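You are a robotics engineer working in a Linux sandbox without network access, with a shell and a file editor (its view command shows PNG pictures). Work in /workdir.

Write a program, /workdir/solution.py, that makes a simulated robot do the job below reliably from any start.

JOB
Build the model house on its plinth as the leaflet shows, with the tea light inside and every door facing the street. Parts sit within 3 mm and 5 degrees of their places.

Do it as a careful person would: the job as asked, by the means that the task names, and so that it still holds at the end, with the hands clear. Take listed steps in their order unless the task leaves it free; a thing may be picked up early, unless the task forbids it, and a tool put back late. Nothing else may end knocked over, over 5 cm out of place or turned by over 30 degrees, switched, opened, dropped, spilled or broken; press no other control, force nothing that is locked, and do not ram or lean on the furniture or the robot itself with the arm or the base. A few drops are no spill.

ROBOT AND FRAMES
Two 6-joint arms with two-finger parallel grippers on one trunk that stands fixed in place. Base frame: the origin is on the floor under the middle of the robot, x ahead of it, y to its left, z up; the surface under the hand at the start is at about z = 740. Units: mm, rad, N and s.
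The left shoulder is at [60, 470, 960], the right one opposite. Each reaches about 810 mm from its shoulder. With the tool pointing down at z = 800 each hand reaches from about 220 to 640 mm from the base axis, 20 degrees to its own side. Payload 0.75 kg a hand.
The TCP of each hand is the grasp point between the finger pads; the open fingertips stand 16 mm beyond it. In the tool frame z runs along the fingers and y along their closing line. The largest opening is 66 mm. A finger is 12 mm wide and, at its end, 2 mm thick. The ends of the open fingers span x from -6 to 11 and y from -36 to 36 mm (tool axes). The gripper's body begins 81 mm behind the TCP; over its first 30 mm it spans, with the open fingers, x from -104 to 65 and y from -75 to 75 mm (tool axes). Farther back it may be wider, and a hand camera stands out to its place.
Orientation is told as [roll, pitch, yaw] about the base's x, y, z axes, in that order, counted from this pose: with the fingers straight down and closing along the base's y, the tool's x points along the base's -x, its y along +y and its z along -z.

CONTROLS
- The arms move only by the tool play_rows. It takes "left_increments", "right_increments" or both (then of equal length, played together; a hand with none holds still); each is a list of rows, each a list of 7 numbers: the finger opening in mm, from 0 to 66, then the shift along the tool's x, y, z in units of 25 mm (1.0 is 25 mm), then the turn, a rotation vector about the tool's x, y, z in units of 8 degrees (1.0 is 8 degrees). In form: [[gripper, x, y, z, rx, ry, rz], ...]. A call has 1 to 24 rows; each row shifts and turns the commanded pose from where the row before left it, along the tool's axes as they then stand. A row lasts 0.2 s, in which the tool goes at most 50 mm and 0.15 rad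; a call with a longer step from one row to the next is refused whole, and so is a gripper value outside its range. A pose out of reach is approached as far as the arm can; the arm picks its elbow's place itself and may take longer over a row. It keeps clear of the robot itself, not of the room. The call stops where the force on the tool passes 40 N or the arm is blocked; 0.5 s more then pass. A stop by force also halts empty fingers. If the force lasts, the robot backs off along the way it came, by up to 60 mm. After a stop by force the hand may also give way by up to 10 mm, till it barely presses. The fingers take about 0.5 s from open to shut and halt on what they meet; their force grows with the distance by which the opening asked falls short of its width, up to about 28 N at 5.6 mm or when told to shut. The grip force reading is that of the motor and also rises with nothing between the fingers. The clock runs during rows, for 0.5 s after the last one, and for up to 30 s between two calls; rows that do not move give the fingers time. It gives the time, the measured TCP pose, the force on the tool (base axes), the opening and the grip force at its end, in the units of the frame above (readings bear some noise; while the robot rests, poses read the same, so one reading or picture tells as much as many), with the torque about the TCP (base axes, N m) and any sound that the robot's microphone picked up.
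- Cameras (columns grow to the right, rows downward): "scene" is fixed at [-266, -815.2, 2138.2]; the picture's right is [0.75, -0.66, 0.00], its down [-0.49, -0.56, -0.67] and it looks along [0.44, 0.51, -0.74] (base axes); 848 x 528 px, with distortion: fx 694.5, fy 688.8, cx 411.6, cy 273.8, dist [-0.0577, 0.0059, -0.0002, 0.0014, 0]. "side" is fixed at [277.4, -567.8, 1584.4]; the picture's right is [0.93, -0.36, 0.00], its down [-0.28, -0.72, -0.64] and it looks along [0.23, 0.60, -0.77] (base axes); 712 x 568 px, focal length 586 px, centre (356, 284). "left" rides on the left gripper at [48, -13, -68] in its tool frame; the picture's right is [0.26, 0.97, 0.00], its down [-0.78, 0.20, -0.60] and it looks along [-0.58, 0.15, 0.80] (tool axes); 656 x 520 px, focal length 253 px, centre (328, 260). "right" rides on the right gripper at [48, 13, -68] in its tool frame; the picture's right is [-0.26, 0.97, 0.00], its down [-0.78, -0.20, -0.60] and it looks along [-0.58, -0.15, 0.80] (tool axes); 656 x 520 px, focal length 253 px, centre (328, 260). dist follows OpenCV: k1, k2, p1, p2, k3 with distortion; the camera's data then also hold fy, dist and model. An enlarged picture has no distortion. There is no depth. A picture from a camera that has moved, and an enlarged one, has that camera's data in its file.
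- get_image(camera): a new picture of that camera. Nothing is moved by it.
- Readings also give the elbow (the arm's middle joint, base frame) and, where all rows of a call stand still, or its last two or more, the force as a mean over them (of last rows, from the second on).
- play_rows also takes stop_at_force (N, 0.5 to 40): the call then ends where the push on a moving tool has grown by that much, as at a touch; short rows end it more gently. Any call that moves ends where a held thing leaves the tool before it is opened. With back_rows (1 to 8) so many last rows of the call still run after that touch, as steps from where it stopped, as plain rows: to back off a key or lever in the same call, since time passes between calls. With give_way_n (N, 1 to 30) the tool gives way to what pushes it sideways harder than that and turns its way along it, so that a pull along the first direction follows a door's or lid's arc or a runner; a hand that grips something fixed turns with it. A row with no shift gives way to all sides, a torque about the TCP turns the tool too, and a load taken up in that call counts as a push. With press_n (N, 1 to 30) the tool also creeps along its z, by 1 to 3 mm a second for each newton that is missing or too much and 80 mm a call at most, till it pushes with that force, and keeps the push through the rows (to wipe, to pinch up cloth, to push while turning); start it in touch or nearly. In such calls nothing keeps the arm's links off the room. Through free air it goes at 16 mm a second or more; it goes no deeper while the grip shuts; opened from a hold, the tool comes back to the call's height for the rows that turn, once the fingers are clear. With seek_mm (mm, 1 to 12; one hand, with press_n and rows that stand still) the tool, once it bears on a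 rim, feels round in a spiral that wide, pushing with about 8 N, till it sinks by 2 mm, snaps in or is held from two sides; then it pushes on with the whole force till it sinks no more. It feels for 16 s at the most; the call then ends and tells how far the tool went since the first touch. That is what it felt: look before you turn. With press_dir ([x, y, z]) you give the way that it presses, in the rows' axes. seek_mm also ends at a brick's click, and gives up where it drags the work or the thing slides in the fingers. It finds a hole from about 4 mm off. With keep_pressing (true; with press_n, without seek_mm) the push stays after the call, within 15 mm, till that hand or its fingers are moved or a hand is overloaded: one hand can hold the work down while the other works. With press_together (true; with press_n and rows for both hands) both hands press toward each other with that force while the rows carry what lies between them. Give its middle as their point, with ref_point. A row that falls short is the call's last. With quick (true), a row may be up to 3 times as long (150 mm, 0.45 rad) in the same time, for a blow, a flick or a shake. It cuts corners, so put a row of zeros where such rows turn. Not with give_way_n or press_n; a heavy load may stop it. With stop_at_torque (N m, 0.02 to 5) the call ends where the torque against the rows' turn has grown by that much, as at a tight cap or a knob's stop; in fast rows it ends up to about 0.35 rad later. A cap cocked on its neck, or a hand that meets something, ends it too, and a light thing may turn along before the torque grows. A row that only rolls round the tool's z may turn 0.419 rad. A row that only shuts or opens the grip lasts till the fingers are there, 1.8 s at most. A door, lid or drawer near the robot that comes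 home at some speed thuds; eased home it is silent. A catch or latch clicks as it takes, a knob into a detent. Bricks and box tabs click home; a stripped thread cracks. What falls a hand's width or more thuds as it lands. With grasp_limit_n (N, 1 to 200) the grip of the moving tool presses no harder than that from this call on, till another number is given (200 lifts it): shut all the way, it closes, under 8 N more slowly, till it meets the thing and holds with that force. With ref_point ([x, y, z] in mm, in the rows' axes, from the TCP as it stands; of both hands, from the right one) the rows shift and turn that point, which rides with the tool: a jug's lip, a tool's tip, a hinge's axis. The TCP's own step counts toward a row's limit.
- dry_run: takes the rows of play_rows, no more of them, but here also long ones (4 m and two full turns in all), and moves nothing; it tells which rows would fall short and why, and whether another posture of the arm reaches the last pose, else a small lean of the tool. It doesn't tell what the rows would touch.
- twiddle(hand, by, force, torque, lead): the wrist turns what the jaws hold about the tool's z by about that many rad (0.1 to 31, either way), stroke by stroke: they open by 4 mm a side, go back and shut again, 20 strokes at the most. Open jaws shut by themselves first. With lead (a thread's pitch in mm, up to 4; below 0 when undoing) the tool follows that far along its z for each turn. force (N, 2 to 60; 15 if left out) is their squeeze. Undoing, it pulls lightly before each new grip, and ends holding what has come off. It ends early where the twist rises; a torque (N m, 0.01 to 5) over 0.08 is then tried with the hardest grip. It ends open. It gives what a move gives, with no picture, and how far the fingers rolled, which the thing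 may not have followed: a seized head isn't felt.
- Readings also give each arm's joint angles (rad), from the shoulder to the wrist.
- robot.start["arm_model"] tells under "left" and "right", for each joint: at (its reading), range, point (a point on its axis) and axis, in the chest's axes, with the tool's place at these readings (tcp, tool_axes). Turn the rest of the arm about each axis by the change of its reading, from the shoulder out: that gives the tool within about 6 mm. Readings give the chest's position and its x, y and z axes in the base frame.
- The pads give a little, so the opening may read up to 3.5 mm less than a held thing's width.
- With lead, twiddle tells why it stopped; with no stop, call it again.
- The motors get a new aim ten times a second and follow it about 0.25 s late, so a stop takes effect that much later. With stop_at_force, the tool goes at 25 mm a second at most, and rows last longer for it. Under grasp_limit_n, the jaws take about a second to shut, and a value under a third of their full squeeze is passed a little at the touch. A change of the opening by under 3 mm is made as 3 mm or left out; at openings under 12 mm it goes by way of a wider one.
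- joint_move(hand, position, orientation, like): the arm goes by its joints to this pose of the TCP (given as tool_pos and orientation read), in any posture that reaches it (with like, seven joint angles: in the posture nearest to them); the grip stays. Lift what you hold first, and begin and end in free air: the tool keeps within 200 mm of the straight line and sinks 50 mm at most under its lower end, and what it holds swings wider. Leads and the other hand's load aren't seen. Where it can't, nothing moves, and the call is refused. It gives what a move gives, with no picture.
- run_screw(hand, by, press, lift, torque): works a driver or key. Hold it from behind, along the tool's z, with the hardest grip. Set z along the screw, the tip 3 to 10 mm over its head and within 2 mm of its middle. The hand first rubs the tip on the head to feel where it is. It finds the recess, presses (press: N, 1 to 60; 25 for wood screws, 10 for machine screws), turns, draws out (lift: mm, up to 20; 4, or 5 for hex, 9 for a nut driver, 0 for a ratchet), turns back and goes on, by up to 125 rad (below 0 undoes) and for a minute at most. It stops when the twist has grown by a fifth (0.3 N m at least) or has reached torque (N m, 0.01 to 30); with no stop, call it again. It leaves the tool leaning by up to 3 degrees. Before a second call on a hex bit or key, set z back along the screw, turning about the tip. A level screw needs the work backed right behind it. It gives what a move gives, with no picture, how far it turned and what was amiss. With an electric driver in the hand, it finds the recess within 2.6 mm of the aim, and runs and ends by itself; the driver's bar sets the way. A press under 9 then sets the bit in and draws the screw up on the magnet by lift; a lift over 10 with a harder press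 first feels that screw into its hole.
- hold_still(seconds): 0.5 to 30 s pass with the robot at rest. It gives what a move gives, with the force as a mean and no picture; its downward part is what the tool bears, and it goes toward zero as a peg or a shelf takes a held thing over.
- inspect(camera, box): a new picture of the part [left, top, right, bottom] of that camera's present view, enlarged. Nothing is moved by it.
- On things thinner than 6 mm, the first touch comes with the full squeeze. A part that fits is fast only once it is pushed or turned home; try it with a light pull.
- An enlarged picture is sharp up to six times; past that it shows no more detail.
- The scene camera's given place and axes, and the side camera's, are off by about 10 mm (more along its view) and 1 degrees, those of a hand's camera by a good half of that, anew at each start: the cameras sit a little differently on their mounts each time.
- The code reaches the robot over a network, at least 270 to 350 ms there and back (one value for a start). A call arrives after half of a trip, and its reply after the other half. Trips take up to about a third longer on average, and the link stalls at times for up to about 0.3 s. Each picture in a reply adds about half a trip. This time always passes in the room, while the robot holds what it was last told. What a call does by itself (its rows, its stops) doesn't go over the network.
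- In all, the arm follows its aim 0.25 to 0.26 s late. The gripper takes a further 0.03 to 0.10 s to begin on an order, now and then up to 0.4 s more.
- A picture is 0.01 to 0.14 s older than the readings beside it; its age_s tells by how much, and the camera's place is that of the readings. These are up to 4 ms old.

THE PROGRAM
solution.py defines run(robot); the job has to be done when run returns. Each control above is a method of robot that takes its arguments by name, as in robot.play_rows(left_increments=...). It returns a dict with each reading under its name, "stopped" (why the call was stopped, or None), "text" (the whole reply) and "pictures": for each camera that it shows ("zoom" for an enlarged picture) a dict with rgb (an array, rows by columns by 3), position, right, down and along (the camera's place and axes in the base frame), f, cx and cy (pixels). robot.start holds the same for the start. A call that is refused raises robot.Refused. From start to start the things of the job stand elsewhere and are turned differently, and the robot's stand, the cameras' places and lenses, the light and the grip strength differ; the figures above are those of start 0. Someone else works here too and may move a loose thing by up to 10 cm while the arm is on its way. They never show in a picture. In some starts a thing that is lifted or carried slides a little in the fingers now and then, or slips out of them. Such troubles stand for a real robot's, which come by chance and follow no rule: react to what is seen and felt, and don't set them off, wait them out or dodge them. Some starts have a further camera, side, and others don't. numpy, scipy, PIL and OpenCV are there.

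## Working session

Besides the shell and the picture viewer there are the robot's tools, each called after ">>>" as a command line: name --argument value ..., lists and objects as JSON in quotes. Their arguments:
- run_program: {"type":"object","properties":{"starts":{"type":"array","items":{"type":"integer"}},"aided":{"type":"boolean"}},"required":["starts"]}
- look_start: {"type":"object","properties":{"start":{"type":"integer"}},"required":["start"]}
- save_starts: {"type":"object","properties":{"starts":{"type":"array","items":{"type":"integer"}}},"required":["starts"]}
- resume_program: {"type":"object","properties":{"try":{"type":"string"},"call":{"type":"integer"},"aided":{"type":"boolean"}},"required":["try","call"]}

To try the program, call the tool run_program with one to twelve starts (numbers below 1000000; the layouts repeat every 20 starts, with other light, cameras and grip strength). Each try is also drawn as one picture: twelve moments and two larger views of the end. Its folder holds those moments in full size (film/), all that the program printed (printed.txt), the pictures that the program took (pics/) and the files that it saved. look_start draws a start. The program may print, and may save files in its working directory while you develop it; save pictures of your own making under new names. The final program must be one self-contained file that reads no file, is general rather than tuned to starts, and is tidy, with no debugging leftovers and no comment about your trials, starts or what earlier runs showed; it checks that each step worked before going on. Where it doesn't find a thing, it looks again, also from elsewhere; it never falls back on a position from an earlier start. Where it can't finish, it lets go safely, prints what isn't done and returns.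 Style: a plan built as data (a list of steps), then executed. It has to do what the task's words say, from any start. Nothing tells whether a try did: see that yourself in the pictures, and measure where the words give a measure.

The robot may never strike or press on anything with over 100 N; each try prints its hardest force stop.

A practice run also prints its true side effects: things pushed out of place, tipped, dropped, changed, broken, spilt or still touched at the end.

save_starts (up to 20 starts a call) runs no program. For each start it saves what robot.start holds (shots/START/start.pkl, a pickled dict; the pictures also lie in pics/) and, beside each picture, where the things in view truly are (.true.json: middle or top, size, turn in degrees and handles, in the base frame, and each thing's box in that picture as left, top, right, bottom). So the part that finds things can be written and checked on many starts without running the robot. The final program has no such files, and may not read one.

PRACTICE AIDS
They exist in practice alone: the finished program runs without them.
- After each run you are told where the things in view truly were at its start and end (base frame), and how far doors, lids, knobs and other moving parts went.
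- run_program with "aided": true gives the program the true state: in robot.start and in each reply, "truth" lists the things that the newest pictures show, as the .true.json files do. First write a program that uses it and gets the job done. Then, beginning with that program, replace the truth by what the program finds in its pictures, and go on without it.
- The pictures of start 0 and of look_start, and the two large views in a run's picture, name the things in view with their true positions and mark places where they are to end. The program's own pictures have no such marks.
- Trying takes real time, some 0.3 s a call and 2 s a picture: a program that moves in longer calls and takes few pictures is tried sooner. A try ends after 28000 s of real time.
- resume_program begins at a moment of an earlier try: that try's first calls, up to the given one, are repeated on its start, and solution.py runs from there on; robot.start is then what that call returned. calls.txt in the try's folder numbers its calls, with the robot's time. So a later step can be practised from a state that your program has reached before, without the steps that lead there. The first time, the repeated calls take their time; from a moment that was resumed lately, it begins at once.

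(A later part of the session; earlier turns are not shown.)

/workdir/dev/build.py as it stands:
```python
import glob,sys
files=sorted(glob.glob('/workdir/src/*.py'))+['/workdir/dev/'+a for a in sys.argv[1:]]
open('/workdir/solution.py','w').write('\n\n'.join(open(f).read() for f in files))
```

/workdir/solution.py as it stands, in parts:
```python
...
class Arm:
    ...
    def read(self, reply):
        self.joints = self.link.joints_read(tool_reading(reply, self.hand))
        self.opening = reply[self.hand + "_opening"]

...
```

```bash
cd /workdir && cat src/f_room.py src/g_arm.py src/h_site.py
```

```text
# ----------------------------------------------------------------------------------------------
# The gripper's outline, and the room around it
# ----------------------------------------------------------------------------------------------

WIDEST = 66.0
EITHER_CAMERA = (48, 13, -68), (48, -13, -68)
PAD = np.array([3.3, 0.0, 13.0])
FINGER = (oblong(-19, 21, 7, 25, -72), oblong(-25.5, 27.5, 5.5, 24, -44), oblong(-16.5, 19, 4, 19.5, -23.3),
          oblong(-1.6, 8.2, 0, 1.7, 16.7))


def finger_shape(rings, margin=0.0):
    grown = [ring + margin * np.array([[-1, -1, 0], [1, -1, 0], [1, 1, 0], [-1, 1, 0]]) for ring in rings]
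    grown[-1] = grown[-1] + margin * Z
    return Shape(2.0).loft(grown, "dark", top="dark").finish()


def finger_seats(opening):
    """Where the two fingers sit in the tool's frame; the second is mirrored."""
    return shift(y=opening / 2), shift(y=-opening / 2) @ np.diag([1.0, -1, 1, 1])


def skin(rings, spacing):
    """Points all over a row of rings."""
    def between(a, b):
        return np.linspace(a, b, int(np.linalg.norm(b - a, axis=-1).max() / spacing) + 2)
    layers = np.concatenate([between(low, high) for low, high in zip(rings, rings[1:])])
    return np.concatenate([between(ring[i - 1], ring[i])[1:] for ring in layers for i in range(len(ring))])


FINGER_SCREEN = finger_shape(FINGER, 1.2)
FINGER_POINTS = np.concatenate([skin(FINGER[:3], 12), skin(FINGER[2:], 3.5)])
PALM_POINTS = np.concatenate([
    skin([oblong(-18, 24, -75, 75, z) for z in (-96, -71)], 14),
    skin([oblong(-38, 12, -20, 20, z) for z in (-130, -84)], 16),
    skin([oblong(-82, -50, -29, 29, -136), oblong(-106, -52, -29, 29, -115), oblong(-104, -96, -29, 29, -94)], 14),
    skin([circle(40, -235, 10), circle(40, -132, 10)], 22)])
CAMERA_POINTS = skin([oblong(-7, 7, -10, 10, -23), oblong(-11, 11, -11, 11, -12), oblong(-5, 5, -9, 9, -1)], 10)


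def gripper_cloud(opening, cameras):
    """Points on the gripper in the tool's frame, and the extra room that each asks for."""
    points = np.concatenate([*(apply(seat, FINGER_POINTS) for seat in finger_seats(opening)), PALM_POINTS,
                             *(CAMERA_POINTS + camera + [7.5, 0, 2] for camera in cameras)])
    return points, np.interp(points[:, 2], [-140, -70, -20], [9, 5, 0])


def distance_to(solids, points):
    beyond = np.abs(points[:, None] - solids[:, :3]) - solids[:, 3:6]
    flat = beyond[..., :2] + solids[:, 6:]
    side = np.hypot(*np.maximum(flat, 0).transpose(2, 0, 1)) + np.minimum(flat.max(-1), 0) - solids[:, 6]
    height = beyond[..., 2]
    return (np.hypot(np.maximum(side, 0), np.maximum(height, 0)) + np.minimum(np.maximum(side, height), 0)).min(1)


def clearance(cloud, tools, things, enough=25.0, table=True):
    """The least room between the cloud, at any of the tool poses, and the table or the things."""
    points = np.concatenate([apply(tool, cloud[0]) for tool in tools])
    extra = np.tile(cloud[1], len(tools))
    room = min(enough, (points[:, 2] - extra).min() - TABLE_HEIGHT) if table else enough
    for thing in things:
        local = apply(inv(thing.pose), points)
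        near = np.maximum(thing.kind.low - local, local - thing.kind.high).max(1) - extra < room
        if near.any():
            room = min(room, (distance_to(thing.kind.solids, local[near]) - extra[near]).min())
    return room
# ----------------------------------------------------------------------------------------------
# Moving an arm and taking pictures with it
# ----------------------------------------------------------------------------------------------

SHOULDER_LIFT = np.array([0.0, -1, 0, 0, 0, 0])
JOINT_PLAY = np.array([0.0045, 0, 0.006, 0, 0, 0])
PLAY_PER_REACH = np.array([0, 2.25e-5, 0, 0, 0, 0])
LEAST_STEP = np.array([0.0005, 0.002, 0.0025, 0, 0, 0])
AHEAD = np.array([550.0, 0.0, TABLE_HEIGHT])
CLEAR_SIGHT = turn(0, 0.36)
Load = namedtuple("Load", "thing grip width")
BRISK, CAREFUL, GENTLE = 44.0, 14.0, 6.0


class Mishap(Exception):
    """A step did not go as planned."""


class Arm:
    def __init__(self, robot, hand):
        self.robot, self.hand = robot, hand
        self.side = 1 if hand == "left" else -1
        self.link = Linkage(robot.start, hand)
        self.asked, self.load, self.paving = WIDEST, None, USUAL_PAVING
        self.shunned = []
        self.read(robot.start)
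        self.anchor()

    def read(self, reply):
        self.joints = self.link.joints_read(tool_reading(reply, self.hand))
        self.opening = reply[self.hand + "_opening"]

    @property
    def tool(self):
        return self.link.tool(self.joints)

    @property
    def holding(self):
        return self.load is not None and max(0.6, self.load.width - 6) < self.opening < self.load.width + 5

    def anchor(self):
        """Takes it that the arm is told to be where it is. Its sag from the command has to be learnt anew."""
        self.command, self.sag, self.sag_doubt = self.joints, np.zeros(6), 100.0

    def send(self, commands):
        """Plays one row for each set of joint angles. Gives False if the arm could not follow them all."""
        for first in range(0, len(commands), 24):
            rows = []
            for command in commands[first:first + 24]:
                step = inv(forward(self.command)) @ forward(command)
                spin = Rotation.from_matrix(step[:3, :3]).as_rotvec()
                rows.append([float(value) for value in (self.asked, *step[:3, 3] / 25, *spin / (8 * DEG))])
                self.command = command
            try:
                reply = self.robot.play_rows(**{self.hand + "_increments": rows})
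            except self.robot.Refused as refusal:
                self.anchor()
                raise Mishap(f"a move of the {self.hand} arm was refused: {refusal}") from refusal
            self.read(reply)
            if reply["stopped"]:
                self.anchor()
                raise Mishap(reply["stopped"])
            if "out of reach" in reply["text"]:
                self.anchor()
                return False
        return True

    def set_fingers(self, opening):
        self.asked = float(np.clip(opening, 0, WIDEST))
        self.send([self.command] * 2)

    def glide(self, stops, pace, touching=False):
        """Goes through the stops in joint space, leading each joint that is to turn by the play of its friction."""
        play = JOINT_PLAY + PLAY_PER_REACH * np.hypot(*forward(self.joints)[:2, 3])
        corners, start, here = [self.command], self.joints, self.joints
        for stop in stops:
            way = np.sign(stop - here) * (np.abs(stop - here) > LEAST_STEP)
            here, before = np.where(way != 0, stop, here), here
            corners += [within_reach(joints - self.sag + way * play) for joints in (before, here)]
        if self.send(paced(corners, pace)) and not touching:
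            lag = self.joints - self.command
            sag = np.where(way != 0, lag + way * play, np.clip(self.sag, lag - play, lag + play))
            self.sag_doubt += 0.1 + (np.abs(self.joints - start).max() / 0.06) ** 2
            self.sag_doubt /= self.sag_doubt + 1
            self.sag = self.sag + self.sag_doubt * (sag - self.sag)
        if apart(forward(self.joints), forward(here))[0] > 30:
            raise Mishap(f"the {self.hand} arm falls short")

    def relax(self):
        """Takes the push off whatever the hand touches."""
        self.glide([self.joints], GENTLE, touching=True)

    def slide(self, goal, pace=CAREFUL, touching=False):
        """Takes the tool straight to the goal."""
        start = self.tool
        step = gap(goal, start)
        count = int(np.linalg.norm(step[:3]) / 20) + 1
        stops = self.link.joints_for(np.array([nudged(start, step * (i + 1) / count) for i in range(count)]))
        self.glide(stops, pace, touching)

    def settle(self, goal, tolerance):
        """Brings the tool to the goal, correcting till it is within the tolerance (twice that in height)."""
        self.slide(shift(z=3) @ goal, GENTLE)
        for _ in range(4):
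            self.slide(goal, GENTLE)
            if np.linalg.norm(gap(goal, self.tool)[:3] * [1, 1, 0.5]) < tolerance:
                break

    def offset(self, pose):
        """Where the held part is, counted from this pose."""
        return (self.tool @ self.load.grip - pose)[:3, 3]

    def carry_to(self, pose, height, pace=GENTLE, touching=False):
        """Takes the held part straight to this height over the pose."""
        self.slide(shift(z=height) @ pose @ inv(self.load.grip), pace, touching)

    def line_up(self, pose, height, tolerance):
        """Brings the held part to about this height over the pose, and there into line with it."""
        self.carry_to(pose, height + 4)
        for attempt in range(5):
            self.carry_to(pose, np.clip(self.offset(pose)[2], height - 1, height + 1) if attempt else height)
            if np.hypot(*self.offset(pose)[:2]) < tolerance:
                break

    def press(self, pose, push, rim):
        """Lowers the held part to the pose, aiming deeper by the push (mm). Gives the height that is left.

        Where it sticks, the aim goes deeper still; but only a little as long as it may be resting on the rim.
        """
        height, extra = self.offset(pose)[2], 0
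        for _ in range(11):
            self.carry_to(pose, max(-push, height - 5) - extra, touching=True)
            before, height = height, self.offset(pose)[2]
            extra = extra + 3 if before - height < 0.7 else max(0, extra - (before - height))
            if height < 1.2 + max(0, -push) or extra > (3 if height > 0.7 * rim or push < 0 else 9):
                break
        return height

    def bare_cloud(self, opening):
        return gripper_cloud(opening, [self.link.true_mount[:3, 3]])

    def cloud(self):
        """The gripper with what it holds."""
        points, extra = self.bare_cloud(self.opening)
        if self.load:
            held = apply(self.load.grip, self.load.thing.shape.points[::2])
            points, extra = np.concatenate([points, held]), np.concatenate([extra, np.zeros(len(held))])
        return points, extra

    def route(self, goal, things):
        """The stops of a way to the goal that clears the things: as low as is safe, else as clear as can be."""
        cloud, ends, clutter = self.cloud(), (self.joints, goal), Thing("clutter", shift(*AHEAD))
        tools = [self.link.tool(joints) for joints in ends]
        wanted = min(20, *(clearance(cloud, [tool], things) - 1 for tool in tools))
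        best = -np.inf, None
        for height, fold in itertools.product((0, 110, 140, 180, 220, 280, 340), (0, 0.5)):
            raised = [joints + SHOULDER_LIFT * max(0, TABLE_HEIGHT + height - tool[2, 3])
                      / np.hypot(*forward(joints)[:2, 3]) for joints, tool in zip(ends, tools)]
            middle = np.mean(raised, 0) + fold * np.array([0, -0.7, 1, 0, 0, 0])
            stops = [raised[0], middle, raised[1], goal]
            room = clearance(cloud, [self.link.tool(joints) for joints in paced([self.joints, *stops], 20)], things)
            high = clearance(cloud, [self.link.tool(joints) for joints in paced(stops[:3], 20)], [*things, clutter])
            if room >= wanted and high >= 20:
                return stops
            best = max(best, (min(room - wanted, high - 20), stops), key=lambda rated: rated[0])
        if best[0] < -15:
            raise Mishap(f"the {self.hand} arm finds no clear way")
        return best[1]

    def travel(self, goal, things):
        self.glide(self.route(goal, things), BRISK)

    def viewpoint(self, target, sight, things):
        """Joint angles that show the target clear of the fingers, as nearly as can be from this sight.

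        A sight is azimuth, dip, range and roll, as for the right arm; the left one mirrors it.
        """
        changes = sorted(itertools.product(range(-4, 5), range(-2, 3), range(-2, 3), range(-8, 10)),
                         key=lambda change: np.dot(change, change))
        cameras = [shift(*target) @ turn(2, -self.side * azimuth * DEG) @ turn(1, (90 + dip) * DEG)
                   @ shift(z=-distance) @ turn(2, (90 - self.side * roll) * DEG) @ inv(CLEAR_SIGHT)
                   for azimuth, dip, distance, roll in sight + np.array(changes) * (15, 10, 30, 20)]
        tools = np.array(cameras) @ inv(self.link.true_mount)
        joints, cloud = self.link.joints_for(tools), self.cloud()
        usable = workable(joints, 0.15)
        for blocked in self.shunned:
            usable &= np.abs(joints - blocked)[:, :5].max(1) > 0.3
        for index in np.flatnonzero(usable):
            if clearance(cloud, tools[index][None], things) >= 15:
                return joints[index]
        raise Mishap(f"the {self.hand} camera finds no viewpoint")

    def snap(self, points=None, margin=0.0):
        """A picture, enlarged as far as it still holds the points with a margin (mm) around them."""
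        camera = self.robot.start["pictures"][self.hand]
        box = zoom_box(View(camera, self.link.camera(self.joints)), points, margin)
        if box:
            picture = self.robot.inspect(camera=self.hand, box=box)["pictures"]["zoom"]
        else:
            picture = self.robot.get_image(camera=self.hand)["pictures"][self.hand]
        self.joints = self.link.joints_read(camera_reading(picture) @ inv(self.link.mount))
        screens = [(FINGER_SCREEN, inv(self.link.true_mount) @ seat) for seat in finger_seats(self.opening)]
        return View(picture, self.link.camera(self.joints), screens=screens, paving=self.paving)


def within_reach(joints):
    least = least_joints(joints) - [0, 0.03, 0.15, 0.1, 0.15, 0.05]
    return np.clip(joints, least, MOST + [0, 0.015, 0.02, 0.1, 0.05, 0.05])


def paced(corners, pace):
    """Joint angles, one set a row, along the corners; the tool speeds up to the pace (mm a row) and slows again."""
    fine = np.concatenate([np.linspace(a, b, int(np.abs(b - a).max() / 0.05) + 2)[1:]
                           for a, b in zip([corners[0], *corners], corners)])
    fine[1:] = within_reach(fine[1:])
    poses = np.array([forward(joints) for joints in fine])
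    shifts = np.linalg.norm(np.diff(poses[:, :3, 3], axis=0), axis=1)
    spins = np.linalg.norm(np.diff(poses[:, :3, :3], axis=0), axis=(1, 2)) / np.sqrt(2)
    effort = np.concatenate([[0], np.cumsum(np.maximum(shifts, 310 * spins) / pace + 1e-9)])
    for count in itertools.count(1):
        speeds = np.minimum(np.minimum(np.arange(count) + 1, count - np.arange(count)) / 2.5, 1)
        if speeds.sum() >= effort[-1]:
            break
    marks = np.cumsum(speeds) * effort[-1] / speeds.sum()
    return np.column_stack([np.interp(marks, effort, angles) for angles in fine.T])


def zoom_box(view, points, margin):
    if points is None:
        return None
    pixels, depth = view.project(points)
    border = (margin * view.f / np.maximum(depth, 20))[:, None]
    low, high = np.clip((pixels - border).min(0), 0, view.size), np.clip((pixels + border).max(0), 0, view.size)
    share = max(0.2, *(high - low) / view.size)
    if share > 0.85:
        return None
    corner = np.clip((low + high - share * view.size) / 2, 0, (1 - share) * view.size)
    return [int(value) for value in (*corner, *(corner + share * view.size))]
# ----------------------------------------------------------------------------------------------
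# What is where on the table
# ----------------------------------------------------------------------------------------------

PLINTH_SIGHTS = (40, 60, 380, 170), (110, 55, 280, -150), (90, 40, 280, 0), (-10, 40, 280, 0), (-10, 40, 330, -150)
SURVEY_SIGHTS = (-30, 55, 400, 180), (10, 75, 400, -160), (50, 55, 400, 180)
Area = namedtuple("Area", "views low high")


class Site:
    def __init__(self, arms):
        self.arms, self.plinth = arms, None
        self.fixtures, self.parts = [], []
        self.unexplored = [Thing("unexplored", shift(*AHEAD))]

    @property
    def things(self):
        return self.fixtures + self.parts

    def obstacles(self, but=None):
        left, right = (self.arms[hand].link.true_shoulder[:3, 3] for hand in ("left", "right"))
        stand = Thing("stand", shift(*(left + right) / 2) @ turn(2, np.arctan2(right[0] - left[0], left[1] - right[1])))
        return [thing for thing in (*self.things, *self.unexplored, stand) if thing is not but]

    def search(self, part, *views):
        return Search(part.name, views, [thing for thing in self.things if thing is not part])

    def level(self, places):
        """The height of the table, or of the board or plinth on it, at these places."""
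        levels = np.full(len(places), TABLE_HEIGHT + (BOARD_HEIGHT / 2 if self.unexplored else 0))
        for thing in self.fixtures:
            if thing.name in ("board", "plinth"):
                middle, half = thing.kind.solids[0, :3], thing.kind.solids[0, 3:6]
                over = (np.abs(apply(inv(thing.pose), places) - middle)[:, :2] < half[:2]).all(1)
                levels[over] = thing.pose[2, 3] + middle[2] + half[2]
        return levels

    def look(self, arm, target, sight, points=None, margin=0.0):
        """A picture of the target. A viewpoint that the arm fails to reach stays shunned."""
        goal = arm.viewpoint(target, sight, self.obstacles())
        arm.shunned.append(goal)
        arm.travel(goal, self.obstacles())
        arm.shunned.pop()
        return arm.snap(points, margin)

    def calibrate(self, arm):
        """Looks at the plinth from several sides, to find it and to learn the arm's faults."""
        pavings = []
        for sight in PLINTH_SIGHTS * 2:
            target = self.plinth.middle if self.plinth else AHEAD
            known = self.plinth and arm.link.sightings
            view = self.look(arm, target, sight, self.plinth.corners if known else None, 45)
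            search = Search("plinth", [view])
            reach = 90 if self.plinth else 140
            rough = search.at_rest(target - reach, target + reach, lambda places: TABLE_HEIGHT)
            seen = search.best(rough, spread(12, 4), 40)
            if not seen or seen.quality < CONVINCING + 0.1:
                continue
            if not self.plinth:
                level = shift(*seen.pose[:2, 3], TABLE_HEIGHT + PLINTH_HEIGHT) @ turn(2, heading(seen.pose))
                self.plinth = Thing("plinth", level)
                self.fixtures += [self.plinth, Thing("surround", level)]
            view.pose = self.plinth.pose @ inv(seen.pose) @ view.pose
            fit([view.believe(spread(10, 3))], [self.plinth], reach=0.6)
            arm.link.learn(arm.joints, view.pose, view.covariance)
            pavings.append(self.paving_in(view))
            arm.paving = np.median(pavings, 0)
            if len(pavings) == len(PLINTH_SIGHTS):
                return
        if len(pavings) < 3:
            raise Mishap(f"the {arm.hand} camera does not make out the plinth")

    def paving_in(self, view):
        shape = self.plinth.shape
        spots = apply(self.plinth.pose, shape.spots[shape.spot_materials == MATERIALS.index("paving")])
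        pixels = view.project(spots[view.sees(spots, [self.plinth])])[0]
        return np.median(tints(lookup(view.rgb, pixels[None])[0]), 0)

    def survey(self, arm, middle, half, height=0):
        """Pictures from three sides of a square of the table, and of the room up to this height over it."""
        low, high = middle - [half, half, 0], middle + [half, half, height]
        corners = grid(*zip(low, high + 60 * Z))
        target = middle + (10 + height / 2) * Z
        return Area([self.look(arm, target, sight, corners, 20) for sight in SURVEY_SIGHTS], low, high)

    def close_views(self, arm, points, axis):
        """Two enlarged pictures of the points: one along this axis, as nearly as the arm can, and one across."""
        middle = (points.min(0) + points.max(0)) / 2
        outward = middle - arm.link.true_shoulder[:3, 3]
        azimuth, along = (-arm.side * np.arctan2(way[1], way[0]) / DEG for way in (outward, axis))
        aside = (along - azimuth + 90) % 180 - 90
        distance = 190 + np.linalg.norm(points - middle, axis=1).max()
        return [self.look(arm, middle, (azimuth + angle, dip, distance, 180), points, 22).believe(spread(0.6, 0.1))
                for angle, dip in ((aside - np.copysign(65, aside), 55), (aside, 40))]

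    def shows(self, part, views):
        """Whether enough of the part is in sight to judge it by."""
        spots = apply(part.pose, part.shape.spots[:600])
        return sum(view.sees(spots, self.things).mean() for view in views) * part.shape.area > 1200

    def deserted(self, part, view):
        """Whether the view shows bare table or board where the part should be."""
        shape, bare = part.shape, [MATERIALS.index(name) for name in ("table", "wood")]
        spots, materials = apply(part.pose, shape.spots[:600]), shape.spot_materials[:600]
        shown = view.sees(spots, self.things) & ~np.isin(materials, [*bare, MATERIALS.index("steel")])
        columns, rows = np.rint(view.project(spots[shown])[0]).astype(int).T
        empty = cv2.erode((EVIDENCE[bare].max(0) > 0.5)[view.codes].astype(np.uint8), np.ones((5, 5))) > 0
        vacant = empty[rows, columns] & (EVIDENCE[materials[shown], view.codes[rows, columns]] < 0)
        return vacant.sum() > 15 + 0.3 * len(vacant)

    def offer(self, name, area):
        """The best match for the named thing in the area, if it is a convincing one."""
        search = Search(name, area.views, self.things, [thing for thing in self.things if thing.name != "board"])
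        if area.high[2] > area.low[2]:
            thing = search.best(search.anywhere(area.low, area.high), spread(5, 12), 20)
        else:
            rough = search.at_rest(area.low, area.high, self.level)
            thing = search.best(rough, spread(5, 10 if search.kind.pinches else (0.1, 0.1, 6)), 6)
        if thing and thing.quality > CONVINCING and thing.colour > 0.3 and not self.overlaps(thing):
            return thing
        return None

    def overlaps(self, thing):
        """Whether the thing would reach into a known part."""
        spots = apply(thing.pose, thing.shape.spots[:300])
        return any((distance_to(part.kind.solids, apply(inv(part.pose), spots)) < 0.5).mean() > 0.3
                   for part in self.parts)

    def census(self, names, areas):
        """Finds the named things in the areas, the plainest first. Gives the names of those not found."""
        missing, offers = list(names), {}
        while missing:
            for key in itertools.product(dict.fromkeys(missing), range(len(areas))):
                if key not in offers:
                    offers[key] = self.offer(key[0], areas[key[1]])
            key = max(offers, key=lambda key: offers[key].quality if offers[key] else 0)
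            found = offers[key]
            if not found:
                break
            (self.parts if found.kind.pinches else self.fixtures).append(found)
            if found.name == "lamp" and found.pose[2, 2] > 0.98 and apart(found.pose, self.plinth.pose)[0] > 110:
                self.note_holder(found, areas[key[1]].views)
            missing.remove(found.name)
            offers = {key: offer for key, offer in offers.items() if key[0] in missing and not (
                offer and np.linalg.norm(offer.middle - found.middle) < offer.shape.radius + found.shape.radius)}
        return missing

    def note_peg(self, lamp, views):
        """Turns the lamp about its own axis till its square peg is as the views show it, if they do."""
        search = Search("peg", views, [thing for thing in self.things if thing is not lamp])
        peg = max((search.fitted(lamp.pose @ turn(2, roll * DEG), spread(0.5, (0.3, 0.3, 6)), 1.0, lamp.pose)
                   for roll in range(-40, 50, 10)), key=lambda thing: thing.edges)
        if peg.edges > CRISP:
            lamp.pose = lamp.pose @ turn(2, heading(inv(lamp.pose) @ peg.pose))

    def note_holder(self, lamp, views):
        """Adds the block that the lamp stands in. Its square shows how the lamp's hidden peg is turned."""
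        self.fixtures = [thing for thing in self.fixtures if thing.name != "holder"]
        search, foot = Search("holder", views, self.things), shift(*lamp.pose[:3, 3] - 2 * Z)
        holder = max((search.fitted(foot @ turn(2, yaw * DEG), spread(0.7, (0.3, 0.3, 8)), 1.5)
                      for yaw in range(0, 90, 10)), key=lambda thing: thing.edges)
        lamp.pose = shift(*lamp.pose[:3, 3]) @ turn(2, heading(holder.pose))
        self.fixtures.append(holder)
```

```bash
cd /workdir && cat src/i_plan.py src/j_steps.py
```

```text
# ----------------------------------------------------------------------------------------------
# Planning how a part gets to its place: with which arm and grasp, and by way of which resting places
# ----------------------------------------------------------------------------------------------

STANDOFF, LEAST_ROOM, ROOM_ENOUGH = 65.0, 1.2, 6.0
REGRASP_COST, MOST_MOVES = 8.0, 5
SKEWS = np.array([0, -8, 8, -16, 16, -24, 24]) * DEG
STAGES = (-205, 15), (-190, -105), (-200, 125), (-220, -205), (-220, 230), (-220, -305), (-220, 330)
Grasp = namedtuple("Grasp", "tool width cost")
Transfer = namedtuple("Transfer", "arm grasp skew pose final cost")


def backed(tool, distance=STANDOFF):
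    """The tool drawn back from a grasp: against its fingers and upward, never sideways."""
    way = 0.6 * Z - tool[:3, 2]
    return shift(*distance * unit(way - tool[:3, 1] * (way @ tool[:3, 1]))) @ tool


def skewed(tools, skew):
    """The tool poses turned about the upright through their pads. Closing mostly turns the part into line."""
    turned, pads = turn(2, skew) @ tools, tools[..., :3, :] @ [*PAD, 1]
    turned[..., :3, 3] += pads - turned[..., :3, :] @ [*PAD, 1]
    return turned


@cache
def grasps_of(name):
    """The tool poses, in the part's frame, in which only the pads touch it and it does not block the camera."""
    part, grasps = Thing(name, np.eye(4)), []
    for pinch in part.kind.pinches:
        cloud = gripper_cloud(pinch.width + 4, EITHER_CAMERA)
        for closing, angle in itertools.product((pinch.axis, -pinch.axis), range(0, 360, 10)):
            fingers = Z if abs(closing[2]) < 0.9 else X
            pads = frame(pinch.point, np.column_stack([np.cross(closing, fingers), closing, fingers]))
            tool = pads @ turn(1, angle * DEG) @ shift(*-PAD)
            sight = distance_to(part.kind.solids, apply(tool, EITHER_CAMERA)).min()
            if sight > 25 and clearance(cloud, [tool], [part], table=False) > 1:
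                grasps.append(Grasp(tool, pinch.width, pinch.cost + max(0, 55 - sight) / 5))
    return grasps


def best_opening(arm, tool, width, part, others):
    """The room that the fingers have on their way to or from a grasp, and the opening that gives the most."""
    way = [tool, backed(tool, 12), backed(tool, 35), backed(tool)]
    shut = clearance(arm.bare_cloud(width), [tool], others, ROOM_ENOUGH)
    options = []
    for opening in np.minimum(width + np.array([24, 16, 11, 7]), WIDEST) if shut >= LEAST_ROOM else ():
        room = clearance(arm.bare_cloud(opening), way, [part, *others], ROOM_ENOUGH)
        options.append((min(room, shut), round(room), -opening))
    room, _, opening = max(options, default=(shut, 0, -min(width + 7, WIDEST)))
    return room, -opening


def posture_costs(arm, tools, margin=0.015):
    """How awkward the tool poses are for the arm; infinite where it cannot take them."""
    joints = arm.link.joints_for(tools)
    shoulder, elbow, forearm, wrist = (joints[..., joint] for joint in (1, 2, 3, 4))
    costs = (30 * np.maximum(shoulder - 1.1, 0) + 12 * np.maximum(1.1 - elbow, 0) + 12 * np.maximum(0.55 - wrist, 0)
             + 0.5 * forearm ** 2 + 2 * (1 + tools[..., 2, 2]) + 0.05 * joints[..., 5] ** 2)
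    palm = np.concatenate([PALM_POINTS[::9], FINGER[-1]])
    lowest = (tools[..., 2, :3] @ palm.T).min(-1) + tools[..., 2, 3]
    return np.where(workable(joints, margin) & (lowest > TABLE_HEIGHT), costs, np.inf)


def free_spots(site, part, stages=STAGES):
    """Up to three spots on the table in front of the plinth with room for the part; else the roomiest one."""
    spots = site.plinth.pose @ [shift(x, y, -PLINTH_HEIGHT) for x, y in stages]
    disc = np.concatenate([circle(share * part.shape.radius, 4) for share in (0.1, 0.4, 0.7, 1)])
    rooms = np.array([clearance((disc, np.zeros(len(disc))), [spot], site.obstacles(but=part), 15, False)
                      for spot in spots])
    return spots[rooms == rooms.max()][:3]


def resting_places(site, part, stages=STAGES):
    """Poses on the free spots in which the part would stay put."""
    spots, poses = free_spots(site, part, stages), []
    for up in part.kind.ups:
        stance = lying(part.kind, up)
        size = np.ptp(apply(stance, part.shape.corners), axis=0)
        if size[2] < 2.2 * size[:2].min():
            poses += [spot @ turn(2, yaw * DEG) @ stance for spot in spots for yaw in range(0, 360, 20)]
    return poses


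def leaning_places(site, part):
    """Poses on the free spots from which the part would tip onto its base."""
    ups = [turn(axis, angle * DEG)[:3, 2] for axis in (0, 1) for angle in (-60, -45, -30, 30, 45, 60)]
    size = part.kind.high - part.kind.low
    stances = [lying(part.kind, up) for up in ups if 1.3 * np.hypot(*up[:2] / size[:2]) < up[2] / size[2]]
    return [spot @ turn(2, yaw * DEG) @ stance for spot in free_spots(site, part)
            for yaw in range(0, 360, 30) for stance in stances]


def plan_transfer(site, part, goals, ignored=()):
    """The first move of the cheapest way to bring the part to one of the goals, or None.

    Reach is worked out for every pose and grasp; room is checked only along the way that seems best.
    """
    grasps, arms = grasps_of(part.name), list(site.arms.values())
    others = [thing for thing in site.obstacles(but=part) if thing not in ignored]
    poses = np.array([*[part.pose] * len(SKEWS), *goals, *resting_places(site, part)])
    rows = np.arange(len(poses))
    is_start, is_goal = rows < len(SKEWS), (rows >= len(SKEWS)) & (rows < len(SKEWS) + len(goals))
    tools = poses[:, None] @ np.array([grasp.tool for grasp in grasps])
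    tools[is_start] = [skewed(tools[0], skew) for skew in SKEWS]
    costs = np.hstack([posture_costs(arm, tools) + [grasp.cost / 2 for grasp in grasps] for arm in arms])
    costs[is_goal] += np.hstack([posture_costs(arm, tools[is_goal], 0.035) for arm in arms])
    costs[is_start] += 80 * np.abs(SKEWS[:, None])
    costs[~is_start] += 2 * (1 - poses[~is_start, 2, 2, None])
    for tool in part.failed_grasps:
        costs += 2 * np.tile([np.linalg.norm(grasp.tool[:3, :3] - tool[:3, :3]) < 0.5 for grasp in grasps], len(arms))
    checked = set()
    while True:
        way, total = cheapest_way(costs, is_start, is_goal)
        fresh = {(row, column) for start, column, end in way for row in (start, end)} - checked
        if not fresh:
            break
        for row, column in fresh:
            arm, index = arms[column // len(grasps)], column % len(grasps)
            tool, room = tools[row, index], 0
            if workable(arm.link.joints_for(np.array([backed(tool), shift(z=40) @ tool]))).all():
                room = best_opening(arm, tool, grasps[index].width, Thing(part.name, poses[row]), others)[0]
            costs[row, column] += 8 / room - 8 / ROOM_ENOUGH if room >= LEAST_ROOM else np.inf
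        checked |= fresh
    if not way:
        return None
    start, column, end = way[0]
    return Transfer(arms[column // len(grasps)], grasps[column % len(grasps)], SKEWS[start], poses[end],
                    is_goal[end], total)


def cheapest_way(costs, is_start, is_goal):
    """The moves (row from, column, row to) from a start row to a goal row, and their cost."""
    usable = np.flatnonzero(np.isfinite(costs).any(0))
    costs, levels = costs[:, usable], [np.where(is_goal, 0, np.inf)]
    for _ in range(MOST_MOVES):
        onward = (costs + levels[-1][:, None])[~is_start].min(0) + REGRASP_COST
        levels.append(np.where(is_goal, 0, (costs + onward).min(1, initial=np.inf)))
    row, way = levels[-1][is_start].argmin(), []
    total = levels[-1][row]
    while np.isfinite(total) and not is_goal[row]:
        onward = costs + np.where(is_start, np.inf, levels[-2 - len(way)])[:, None]
        column = (costs[row] + onward.min(0)).argmin()
        way.append((row, usable[column], onward[:, column].argmin()))
        row = way[-1][2]
    return way, total


def lies_over(thing, part, pose):
    """Whether the thing is in the way of lifting the part straight up from this pose."""
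    spots = part.shape.spots[:500]
    way = [shift(z=height) @ pose for height in (5, 15, 30, 50)]
    return clearance((spots, np.zeros(len(spots))), way, [thing], table=False) < -1.5


def refuge(site, arm):
    """The best place to put down what the arm holds: at rest if that can be, else as nearly so as can be."""
    part, grip, width = arm.load
    angles = np.arange(-6, 7) * 15
    spins = [turn(2, yaw * DEG) for yaw in range(0, 360, 30 if part.kind.looks_round else 180)]
    rests = np.array([pose @ spin for pose in resting_places(site, part) for spin in spins])
    tools = np.concatenate([rests @ inv(grip) @ turn(1, angle * DEG) for angle in angles])
    points, extra = cloud = arm.bare_cloud(width + 7)
    part_low = (tools[:, 2, :3] @ apply(grip, part.shape.corners).T).min(1)
    hand_low = (tools[:, 2, :3] @ points[::3].T - extra[::3]).min(1) - 2
    tools[:, 2, 3] = TABLE_HEIGHT - np.minimum(part_low, hand_low)
    costs = posture_costs(arm, tools) + np.maximum(part_low - hand_low, 0) * 2
    costs += np.add.outer(np.abs(angles) / 2, -2 * rests[:, 2, 2]).ravel()
    for tool in tools[np.argsort(costs)[:np.isfinite(costs).sum()]]:
        if clearance(cloud, [tool], site.obstacles(), table=False) > 0.5:
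            return tool @ grip
    raise Mishap(f"no place is found to put the {part.name} down")
# ----------------------------------------------------------------------------------------------
# The leaflet's steps
# ----------------------------------------------------------------------------------------------

# The part goes on an earlier one, at seat in that one's frame. It comes in from entry (counted from the seat),
# and is guided by what it goes into over the last depth mm.
Step = namedtuple("Step", "title part on seat entry depth push", defaults=(1.0,))
STEPS = [
    Step("tea light", "tea light", "plinth", HOUSE_SITE, (0, 0, 24), 5),
    Step("shop", "shop storey", "plinth", HOUSE_SITE, (0, 0, 24), 8),
    Step("lower floor", "floor", "shop", (0, 0, 40), (0, 0, 20), 6),
    Step("teal storey", "teal storey", "lower floor", (0, 0, 11), (0, 0, 24), 8),
    Step("lower trough", "trough", "lower floor", (-52, 0, 11), (-6, 0, 26), 11, push=-1.0),
    Step("upper floor", "floor", "teal storey", (0, 0, 40), (0, 0, 20), 6),
    Step("pink storey", "pink storey", "upper floor", (0, 0, 11), (0, 0, 24), 8),
    Step("upper trough", "trough", "upper floor", (-52, 0, 11), (-6, 0, 26), 11, push=-1.0),
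    Step("roof", "roof", "pink storey", (0, 0, 40), (0, 0, 20), 6),
    Step("stair hut", "hut", "roof", (BAY, 0, 11), (0, 0, 24), 8),
    Step("water tank", "tank", "roof", (-BAY, 0, 11), (-6, 0, 24), 8),
    Step("street lamp", "lamp", "plinth", LAMP_HOLE - 14 * Z, (0, 0, 30), 14),
]
```

```bash
cd /workdir && cat src/k_build.py
```

```text
# ----------------------------------------------------------------------------------------------
# Carrying the steps out
# ----------------------------------------------------------------------------------------------

MOVES_PER_STEP, FINAL_CHECKS = 26, 2
AIMS = np.concatenate([np.zeros((2, 3)), circle(1.5, 0, 6)[[0, 3, 1, 4, 2, 5]]])
SEATED_WITHIN = spread((2.6, 2.6, 3.0), (3.5, 3.5, 4))


class Builder:
    def __init__(self, robot):
        self.arms = {hand: Arm(robot, hand) for hand in ("right", "left")}
        self.site = Site(self.arms)
        self.built, self.places, self.lost, self.alarms = {}, {}, [], []
        self.working, self.house_in_doubt = self.arms["left"], False

    def loose_parts(self, name=None):
        return [part for part in self.site.parts if part not in self.built.values() and name in (None, part.name)]

    def open_steps(self):
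        return [step for step in STEPS if step.title not in self.built]

    # -- Looking around

    def use(self, arm):
        """Parks the other arm, where it overlooks the table."""
        other = self.working
        if other not in (arm, None):
            pose = shift(330, other.side * 330, 1020) @ turn(2, -other.side * 35 * DEG) @ frame((0, 0, 0), FINGERS_DOWN)
            other.asked = other.asked if other.holding else WIDEST
            other.travel(other.link.joints_for(pose), self.site.obstacles())
        self.working = arm
        return arm

    def arm_near(self, place):
        aside = place[1] - self.site.plinth.middle[1]
        return self.use(self.working if abs(aside) < 60 else self.arms["left" if aside > 0 else "right"])

    def explore(self):
        """Finds the plinth, learns the arms' faults at it, and finds the parts on the boards beside it."""
        site, areas = self.site, []
        for arm in self.arms.values():
            site.calibrate(self.use(arm))
            areas.append(site.survey(arm, apply(site.plinth.pose, [15, arm.side * 255, -PLINTH_HEIGHT]), 185))
        self.lost = [(name, None) for name in site.census([step.part for step in STEPS], areas)]
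        for area in areas:
            site.census(["board"], [area])
        site.unexplored = []
        self.built["plinth"], self.places["plinth"] = site.plinth, site.plinth.pose
        for step in STEPS:
            self.places[step.title] = self.places[step.on] @ shift(*step.seat)

    def lose(self, part):
        self.site.parts.remove(part)
        self.lost.append((part.name, part.middle))

    def seek_lost(self, needed):
        """Looks for the lost parts where they were last and, if the needed one is among them, all over."""
        table = self.site.plinth.pose @ shift(z=-PLINTH_HEIGHT)
        top = max(part.corners[:, 2].max() for part in self.built.values())
        house = table[:3, 3], 110, top + 40 - TABLE_HEIGHT
        places = [(np.array([*last[:2], TABLE_HEIGHT]), 150, 0) for _, last in self.lost if last is not None]
        near_house = any(np.linalg.norm(middle - house[0]) < 130 for middle, _, _ in places)
        self.comb(places + [house] * near_house)
        if not self.loose_parts(needed):
            middles = (0, 0), (15, -270), (-180, -150), (-180, 150), (15, 270)
            self.comb([(apply(table, [x, y, 0]), 170, 0) for x, y in middles] + [house])

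    def comb(self, places):
        """Looks for the lost parts in these places: for such as lie flat, then for such as lean on something."""
        missing, areas = [name for name, _ in self.lost], []
        for middle, half, height in places:
            if missing:
                areas.append(self.site.survey(self.arm_near(middle), middle, half, height))
                missing = self.site.census(missing, areas[-1:])
                self.lost = [(name, None) for name in missing]
        for area in areas:
            if area.high[2] == area.low[2]:
                missing = self.site.census(missing, [area._replace(high=area.high + 50 * Z)])
                self.lost = [(name, None) for name in missing]

    def examine(self, part):
        """Makes sure from two sides how the part lies; it is lost if it is not there."""
        views = self.site.close_views(self.arm_near(part.middle), part.corners, part.pose[:3, 0])
        search = self.site.search(part, *views)
        seen = search.near(part.pose, spread(10, 15))
        if seen:
            seen = seen if part.confirmed else search.right_way_round(seen, 1.05)
            part.pose, part.examined = nearest_twin(part.kind, seen.pose, part.pose), True
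            if part.name == "lamp" and part.pose[2, 2] < 0.9:
                self.site.note_peg(part, views)
        else:
            self.lose(part)

    def notice_changes(self):
        """Gives True if a loose part seems gone from its place, unless it has been found there again before."""
        views = [arm.snap() for arm in self.arms.values()]
        gone = [part for part in self.loose_parts() if any(self.site.deserted(part, view) for view in views)
                and all(np.linalg.norm(part.middle - place) > 6 for place in self.alarms)]
        for part in gone:
            self.alarms.append(part.middle)
            self.lose(part)
        return bool(gone)

    # -- Checking the house

    def in_place(self, step, pose):
        place = self.places[step.title]
        return (np.abs(gap(nearest_twin(KINDS[step.part], pose, place), place)) < SEATED_WITHIN).all()

    def check_house(self):
        """Looks the house over. From the first part that seems out of place on, the steps count as open again.

        A part that sits in its place vouches for the one under it.
        """
        site, vouched = self.site, set()
        done = [step for step in STEPS if step.title in self.built]
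        points = np.concatenate([part.corners for part in self.built.values()])
        views = site.close_views(self.arm_near(site.plinth.middle), points, site.plinth.pose[:3, 0])
        fit(views, [site.plinth], site.parts, 1.5)
        views = [view.believe(spread(0.3, 0.05)) for view in views]
        for step in reversed(done):
            part = self.built[step.title]
            if step.title not in vouched:
                if not site.shows(part, views):
                    continue
                seen = site.search(part, *views).fitted(part.pose, spread(2, 2))
                part.examined = seen.edges > CRISP - 0.1 and seen.colour > 0 and self.in_place(step, seen.pose)
            if part.examined:
                vouched.add(step.on)
        for step in list(itertools.dropwhile(lambda step: self.built[step.title].examined, done)):
            del self.built[step.title]
        self.house_in_doubt = False

    # -- Picking up

    def pick(self, part, transfer):
        """Grasps and lifts the part. Gives False if a close look shows that things do not lie as was thought."""
        arm, grasp, site = self.use(transfer.arm), transfer.grasp, self.site
        arm.asked = WIDEST
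        arm.travel(arm.link.joints_for(backed(skewed(part.pose @ grasp.tool, transfer.skew))), site.obstacles())
        if self.notice_changes():
            return False
        seen = site.search(part, arm.snap(part.corners, 25)).near(part.pose, spread((8, 8, 4), (4, 4, 12)))
        if not seen or displacement(part.kind, seen.pose, part.pose) > 9:
            part.examined = False
            part.failed_grasps.append(grasp.tool)
            return False
        part.pose = nearest_twin(part.kind, seen.pose, part.pose)
        tool = skewed(part.pose @ grasp.tool, transfer.skew)
        room, arm.asked = best_opening(arm, tool, grasp.width, part, site.obstacles(but=part))
        if room < LEAST_ROOM / 2:
            return False
        part.examined = False
        part.failed_grasps.append(grasp.tool)
        arm.slide(backed(tool, 24))
        seen = site.search(part, arm.snap(part.corners, 15)).fitted(part.pose, spread(1.2, 1.2))
        if seen.edges < CRISP - 0.07 or displacement(part.kind, seen.pose, part.pose) > 6:
            arm.slide(backed(tool))
            return False
        part.pose = nearest_twin(part.kind, seen.pose, part.pose)
        arm.settle(skewed(part.pose @ grasp.tool, transfer.skew), np.clip(room / 2, 0.8, 1.5))
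        self.grip(arm, part, grasp)
        self.lift(arm)
        self.look_in_hand(arm)
        part.failed_grasps.pop()
        return True

    def grip(self, arm, part, grasp):
        opening = arm.asked
        arm.set_fingers(0)
        arm.load = Load(part, inv(grasp.tool), grasp.width)
        if not arm.holding:
            arm.load = None
            arm.set_fingers(opening)
            raise Mishap(f"the fingers do not close on the {part.name} as they should")
        self.site.parts.remove(part)
        part.confirmed = False

    def lift(self, arm):
        """Takes the held part straight up, or first out from under what overhangs it."""
        outward, cloud = -unit(arm.tool[:3, 2] * [1, 1, 0]), arm.cloud()
        ways = [[shift(*distance * outward + height * Z) @ arm.tool for height in (3, 12, 25, 40)]
                for distance in (0, 15, 30, 45)]
        above = [part for part in self.built.values() if part.corners[:, 2].min() > arm.load.thing.middle[2]]
        way = max(ways, key=lambda way: clearance(cloud, way, above, 0, False))
        if way is not ways[0]:
            arm.slide(way[0])
        arm.slide(way[-1])

    def look_in_hand(self, arm, around=()):
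        """Corrects the grip from a picture of the held part and of the things around."""
        part, grip, _ = arm.load
        if not arm.holding:
            raise Mishap(f"the {part.name} is not in the hand")
        part.pose = arm.tool @ grip
        view = arm.snap(np.concatenate([part.corners, *(thing.corners for thing in around)]), 10)
        seen = self.site.search(part, view).pinched(arm.tool @ grip, arm.tool @ shift(*PAD))
        if not seen:
            raise Mishap(f"the {part.name} is not made out in the hand")
        part.pose = nearest_twin(part.kind, seen.pose, part.pose)
        if part.name == "lamp":
            self.site.note_peg(part, [view])
        arm.load = arm.load._replace(grip=inv(arm.tool) @ part.pose)
        return view

    # -- Putting down

    def require_room(self, arm, pose):
        """Makes sure that the part, as it sits in the hand now, can be put at this pose."""
        part, grip, width = arm.load
        tool = pose @ inv(grip)
        room = best_opening(arm, tool, width, Thing(part.name, pose), self.site.obstacles())[0]
        if room < -0.5 or not workable(arm.link.joints_for(tool), -0.01):
            raise Mishap(f"the {part.name} sits badly in the hand")

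    def bring(self, arm, pose):
        """Takes the held part over this pose, and straight down to it."""
        below = [thing.corners[:, 2].max() for thing in self.site.things if thing.name != "surround"
                 and np.linalg.norm((thing.middle - pose[:3, 3])[:2]) < 90]
        rise = max(0, max(below, default=0) + 15 - pose[2, 3])
        arm.travel(arm.link.joints_for(shift(z=rise + 8) @ pose @ inv(arm.load.grip)), self.site.obstacles())
        arm.carry_to(pose, 0, CAREFUL)

    def let_go(self, arm):
        """Opens the fingers as far as there is room, and draws back."""
        arm.relax()
        part, grip, width = arm.load
        part.pose, arm.load = arm.tool @ grip, None
        opening = best_opening(arm, arm.tool, width, part, self.site.obstacles())[1]
        self.site.parts.append(part)
        arm.set_fingers(opening)
        arm.glide(arm.link.joints_for(np.array([backed(arm.tool, 20), backed(arm.tool)])), CAREFUL)
        return part

    def set_down(self, arm, pose):
        self.require_room(arm, pose)
        self.bring(arm, shift(z=22) @ pose)
        self.look_in_hand(arm)
        arm.line_up(pose, 6, 3)
        if arm.press(pose, 0.5, 0) > 5:
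            raise Mishap("the resting place is not free")
        self.let_go(arm).examined = np.abs(pose[2, :3]).max() > 0.99

    def seat(self, arm, step, twin):
        """Puts the held part in its place, looking afresh and trying again if it meets a rim."""
        place, support = self.places[step.title] @ twin, self.built[step.on]
        entry = shift(*self.site.plinth.pose[:3, :3] @ step.entry) @ place
        self.require_room(arm, place)
        self.bring(arm, entry)
        for aim in AIMS:
            view = self.look_in_hand(arm, [support])
            self.require_room(arm, place)
            self.house_in_doubt = True
            goal = shift(*aim) @ self.as_reached(arm, view, support) @ inv(support.pose) @ place
            arm.line_up(goal, step.depth + 3.5, 0.8)
            if arm.press(goal, step.push, step.depth) < max(2.8, 0.45 * step.depth):
                break
            arm.relax()
            arm.slide(shift(z=step.entry[2] - arm.offset(goal)[2]) @ arm.tool)
            arm.carry_to(entry, 0, CAREFUL)
        else:
            raise Mishap(f"the {step.title} does not go in")
        for _ in range(3):
            off = gap(arm.tool @ arm.load.grip, place)
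            if np.hypot(*off[:2]) > 1.2 or abs(off[5]) > 1.2 * DEG:
                arm.carry_to(place, off[2] - 0.5, touching=True)
        self.let_go(arm)

    def as_reached(self, arm, view, support):
        """Where the support is by the arm's own reckoning, going by the view of it and of the plinth."""
        reckoned, held = view.pose, arm.load.thing
        seen = [self.site.plinth]
        if support is not self.site.plinth:
            seen.append(Thing(support.name, support.pose).believe(spread((1.2, 1.2, 0.2), (0.2, 0.2, 1.5))))
        others = [held, *(thing for thing in self.site.parts if thing is not support)]
        view.believe(spread(1.0, 0.2))
        for reach in 2.5, 0.7:
            held.pose = view.pose @ inv(arm.link.true_mount) @ arm.load.grip
            fit([view], seen, others, reach, 0.2)
        return reckoned @ inv(view.pose) @ seen[-1].pose

    # -- One move

    def uppermost(self, part):
        """The part, or the one that has to go first as it lies on top of it."""
        over = [other for other in self.loose_parts()
                if other.middle[2] > part.middle[2] and lies_over(other, part, part.pose)]
        return self.uppermost(max(over, key=lambda other: other.middle[2])) if over else part

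    def set_aside(self, parts, stages=STAGES[::-1]):
        """The move that takes the first of these parts, for which there is one, out of the way."""
        for part in map(self.uppermost, parts):
            transfer = plan_transfer(self.site, part, resting_places(self.site, part, stages))
            if transfer:
                return part, transfer._replace(final=False)
        raise Mishap("no way is found to get at the part")

    def next_move(self, step):
        """The part to move next for this step, and how: the step's own, or one that is in its way.

        A part that can only be grasped askew is put down once more before it is seated. One that cannot be
        turned upright in the hand is leant so that it tips onto its base.
        """
        place, loose = self.places[step.title], self.loose_parts()
        goals = [place @ twin for twin in twins(KINDS[step.part])]
        for ignored in (), loose:
            plans = [(part, plan_transfer(self.site, part, goals, ignored)) for part in self.loose_parts(step.part)]
            part, transfer = min(plans, key=lambda plan: plan[1].cost if plan[1] else np.inf)
            if transfer:
                break
        else:
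            transfer = part.pose[2, 2] < 0.7 and plan_transfer(self.site, part, leaning_places(self.site, part))
            if transfer:
                return part, transfer._replace(final=False)
            part.examined = False
            raise Mishap(f"no way is found to move the {step.part}")
        others = [other for other in loose if other is not part]
        on_top = [other for other in others if lies_over(other, part, part.pose) or lies_over(other, part, place)]
        if on_top:
            return self.set_aside([max(on_top, key=lambda other: other.middle[2])])
        if not ignored:
            return self.set_aside([part], STAGES) if transfer.final and transfer.skew else (part, transfer)
        tools = [skewed(part.pose @ transfer.grasp.tool, transfer.skew), transfer.pose @ transfer.grasp.tool]
        cloud = transfer.arm.bare_cloud(transfer.grasp.width + 10)
        rooms = {other: clearance(cloud, [*tools, *map(backed, tools)], [other], table=False) for other in others}
        return self.set_aside([other for other in sorted(rooms, key=rooms.get) if rooms[other] < ROOM_ENOUGH])

    def advance(self, step):
        """Ticks the step off if its part is seen to sit in its place; else makes one move toward that."""
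        self.seek_lost(step.part)
        place = self.places[step.title]
        for part in sorted(self.loose_parts(step.part), key=lambda part: apart(part.pose, place)[0]):
            if not part.examined:
                self.examine(part)
            if part.examined and self.in_place(step, part.pose):
                part.pose, part.confirmed = place, True
                self.built[step.title], self.house_in_doubt = part, False
                return
        if self.house_in_doubt:
            self.check_house()
        if step is not self.open_steps()[0] or any(last is not None for _, last in self.lost):
            return
        if not self.loose_parts(step.part):
            raise Mishap(f"the {step.part} is not found")
        part, transfer = self.next_move(step)
        if not part.examined:
            self.examine(part)
        elif self.pick(part, transfer):
            if transfer.final:
                self.seat(transfer.arm, step, inv(place) @ transfer.pose)
            else:
                self.set_down(transfer.arm, transfer.pose)

    def recover(self):
        """After a mishap: puts down what is still held, or notes where it was lost, and frees the hand."""
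        arm, site = self.working, self.site
        if arm.holding:
            self.withdraw(arm, shift(z=30) @ arm.tool)
            pose = refuge(site, arm)
            self.bring(arm, shift(z=22) @ pose)
            arm.press(pose, 0.5, 0)
            self.let_go(arm)
            return
        if arm.load:
            part, grip, width = arm.load
            part.pose, arm.load = arm.tool @ grip, None
            self.lost.append((part.name, part.middle))
            self.house_in_doubt |= np.linalg.norm((part.middle - site.plinth.middle)[:2]) < 150
            arm.set_fingers(max(arm.opening, width) + 6)
        self.withdraw(arm, backed(arm.tool, 50))

    def withdraw(self, arm, goal):
        """Slides the tool to the goal if it is close to something and has more room there."""
        here, there = (clearance(arm.cloud(), [tool], self.site.obstacles(), 20) for tool in (arm.tool, goal))
        if there > here and workable(arm.link.joints_for(goal), -0.05):
            arm.slide(goal)

    # -- The whole job

    def attempt(self, action, *arguments):
        """Does the action, and sets things right if it goes wrong. Gives True if it went well."""
        for index, action in enumerate([partial(action, *arguments), *[self.recover] * 3]):
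            try:
                action()
                return index == 0
            except Mishap as mishap:
                print(f"Mishap: {mishap}.")
        return False

    def build(self):
        """Works through the steps in their order, checks the whole house, and mends what is amiss."""
        patience = {step.title: MOVES_PER_STEP for step in STEPS}
        for checks_left in range(FINAL_CHECKS, -1, -1):
            while self.open_steps():
                step = self.open_steps()[0]
                patience[step.title] -= 1 if self.attempt(self.advance, step) else 2
                if patience[step.title] < 0 and step.title not in self.built:
                    return
            if checks_left and self.attempt(self.check_house) and not self.open_steps():
                return


def run(robot):
    builder = Builder(robot)
    if any(builder.attempt(builder.explore) for _ in range(3)):
        builder.build()
    builder.attempt(builder.use, None)
    undone = [step.title for step in builder.open_steps()]
    print(f"Not done: {', '.join(undone)}." if undone else "The house is built.")
```

```bash
cd /workdir && python3 dev/build.py log.py && python3 -c "import ast;ast.parse(open('solution.py').read())" && rm -rf /tmp/src_run017 && cp -r src /tmp/src_run017 && cat dev/sum.py dev/n.sh && df -h /workdir | tail -1 && du -sh runs
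```

```text
import sys,re,glob
for d in sorted(sum((glob.glob(f'/workdir/runs/{a}*') for a in sys.argv[1:]),[])):
    steps=[]; odd=[]
    for l in open(d+'/notes.txt'):
        m=re.match(r'\[(\d+) (\d+)s\] *(.*)',l)
        if not m: continue
        n,t,x=int(m[1]),int(m[2]),m[3]
        if x.startswith('PLAN'):
            title=x[5:x.index(' :')]
            if not steps or steps[-1][0]!=title: steps.append([title,''])
            steps[-1][1]+='F' if 'FINAL' in x else 'm'
        elif x.startswith('pressed') and steps and 'F' in steps[-1][1]:
            h=float(x[9:-1].split()[2]); steps[-1][1]+='.' if h<2.8 else f'({h:.0f})'
        elif re.search('LOSE|TURNED|NOT SEEN|NOT IN PLACE|STOP|Mishap|CHECKED|SOUND|Error',x):
            x=re.sub(r'\s+',' ',x.replace('PRINT Mishap:','!').replace('; the commanded pose is now the measured one',''))
            if not x.startswith('! stopped'): odd.append(f'{n}:{x[:90]}')
    print(d.split('/')[-1],t,'s |',' '.join(f"{a.split()[0][:4]}{a.split()[-1][0] if ' ' in a else ''}:{b}" for a,b in steps)); print('     ','; '.join(odd[:16]))
#!/bin/bash
awk -v a=$2 -v b=$3 '{match($0,/^\[[0-9]+/); k=substr($0,2,RLENGTH-1)+0} k>=a && k<=b' /workdir/runs/$1/notes.txt | grep -v "${X:-   slide}" | cut -c1-${4:-170}
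/dev/vda        252G   11G   71G  13% /
8.4G	runs
```

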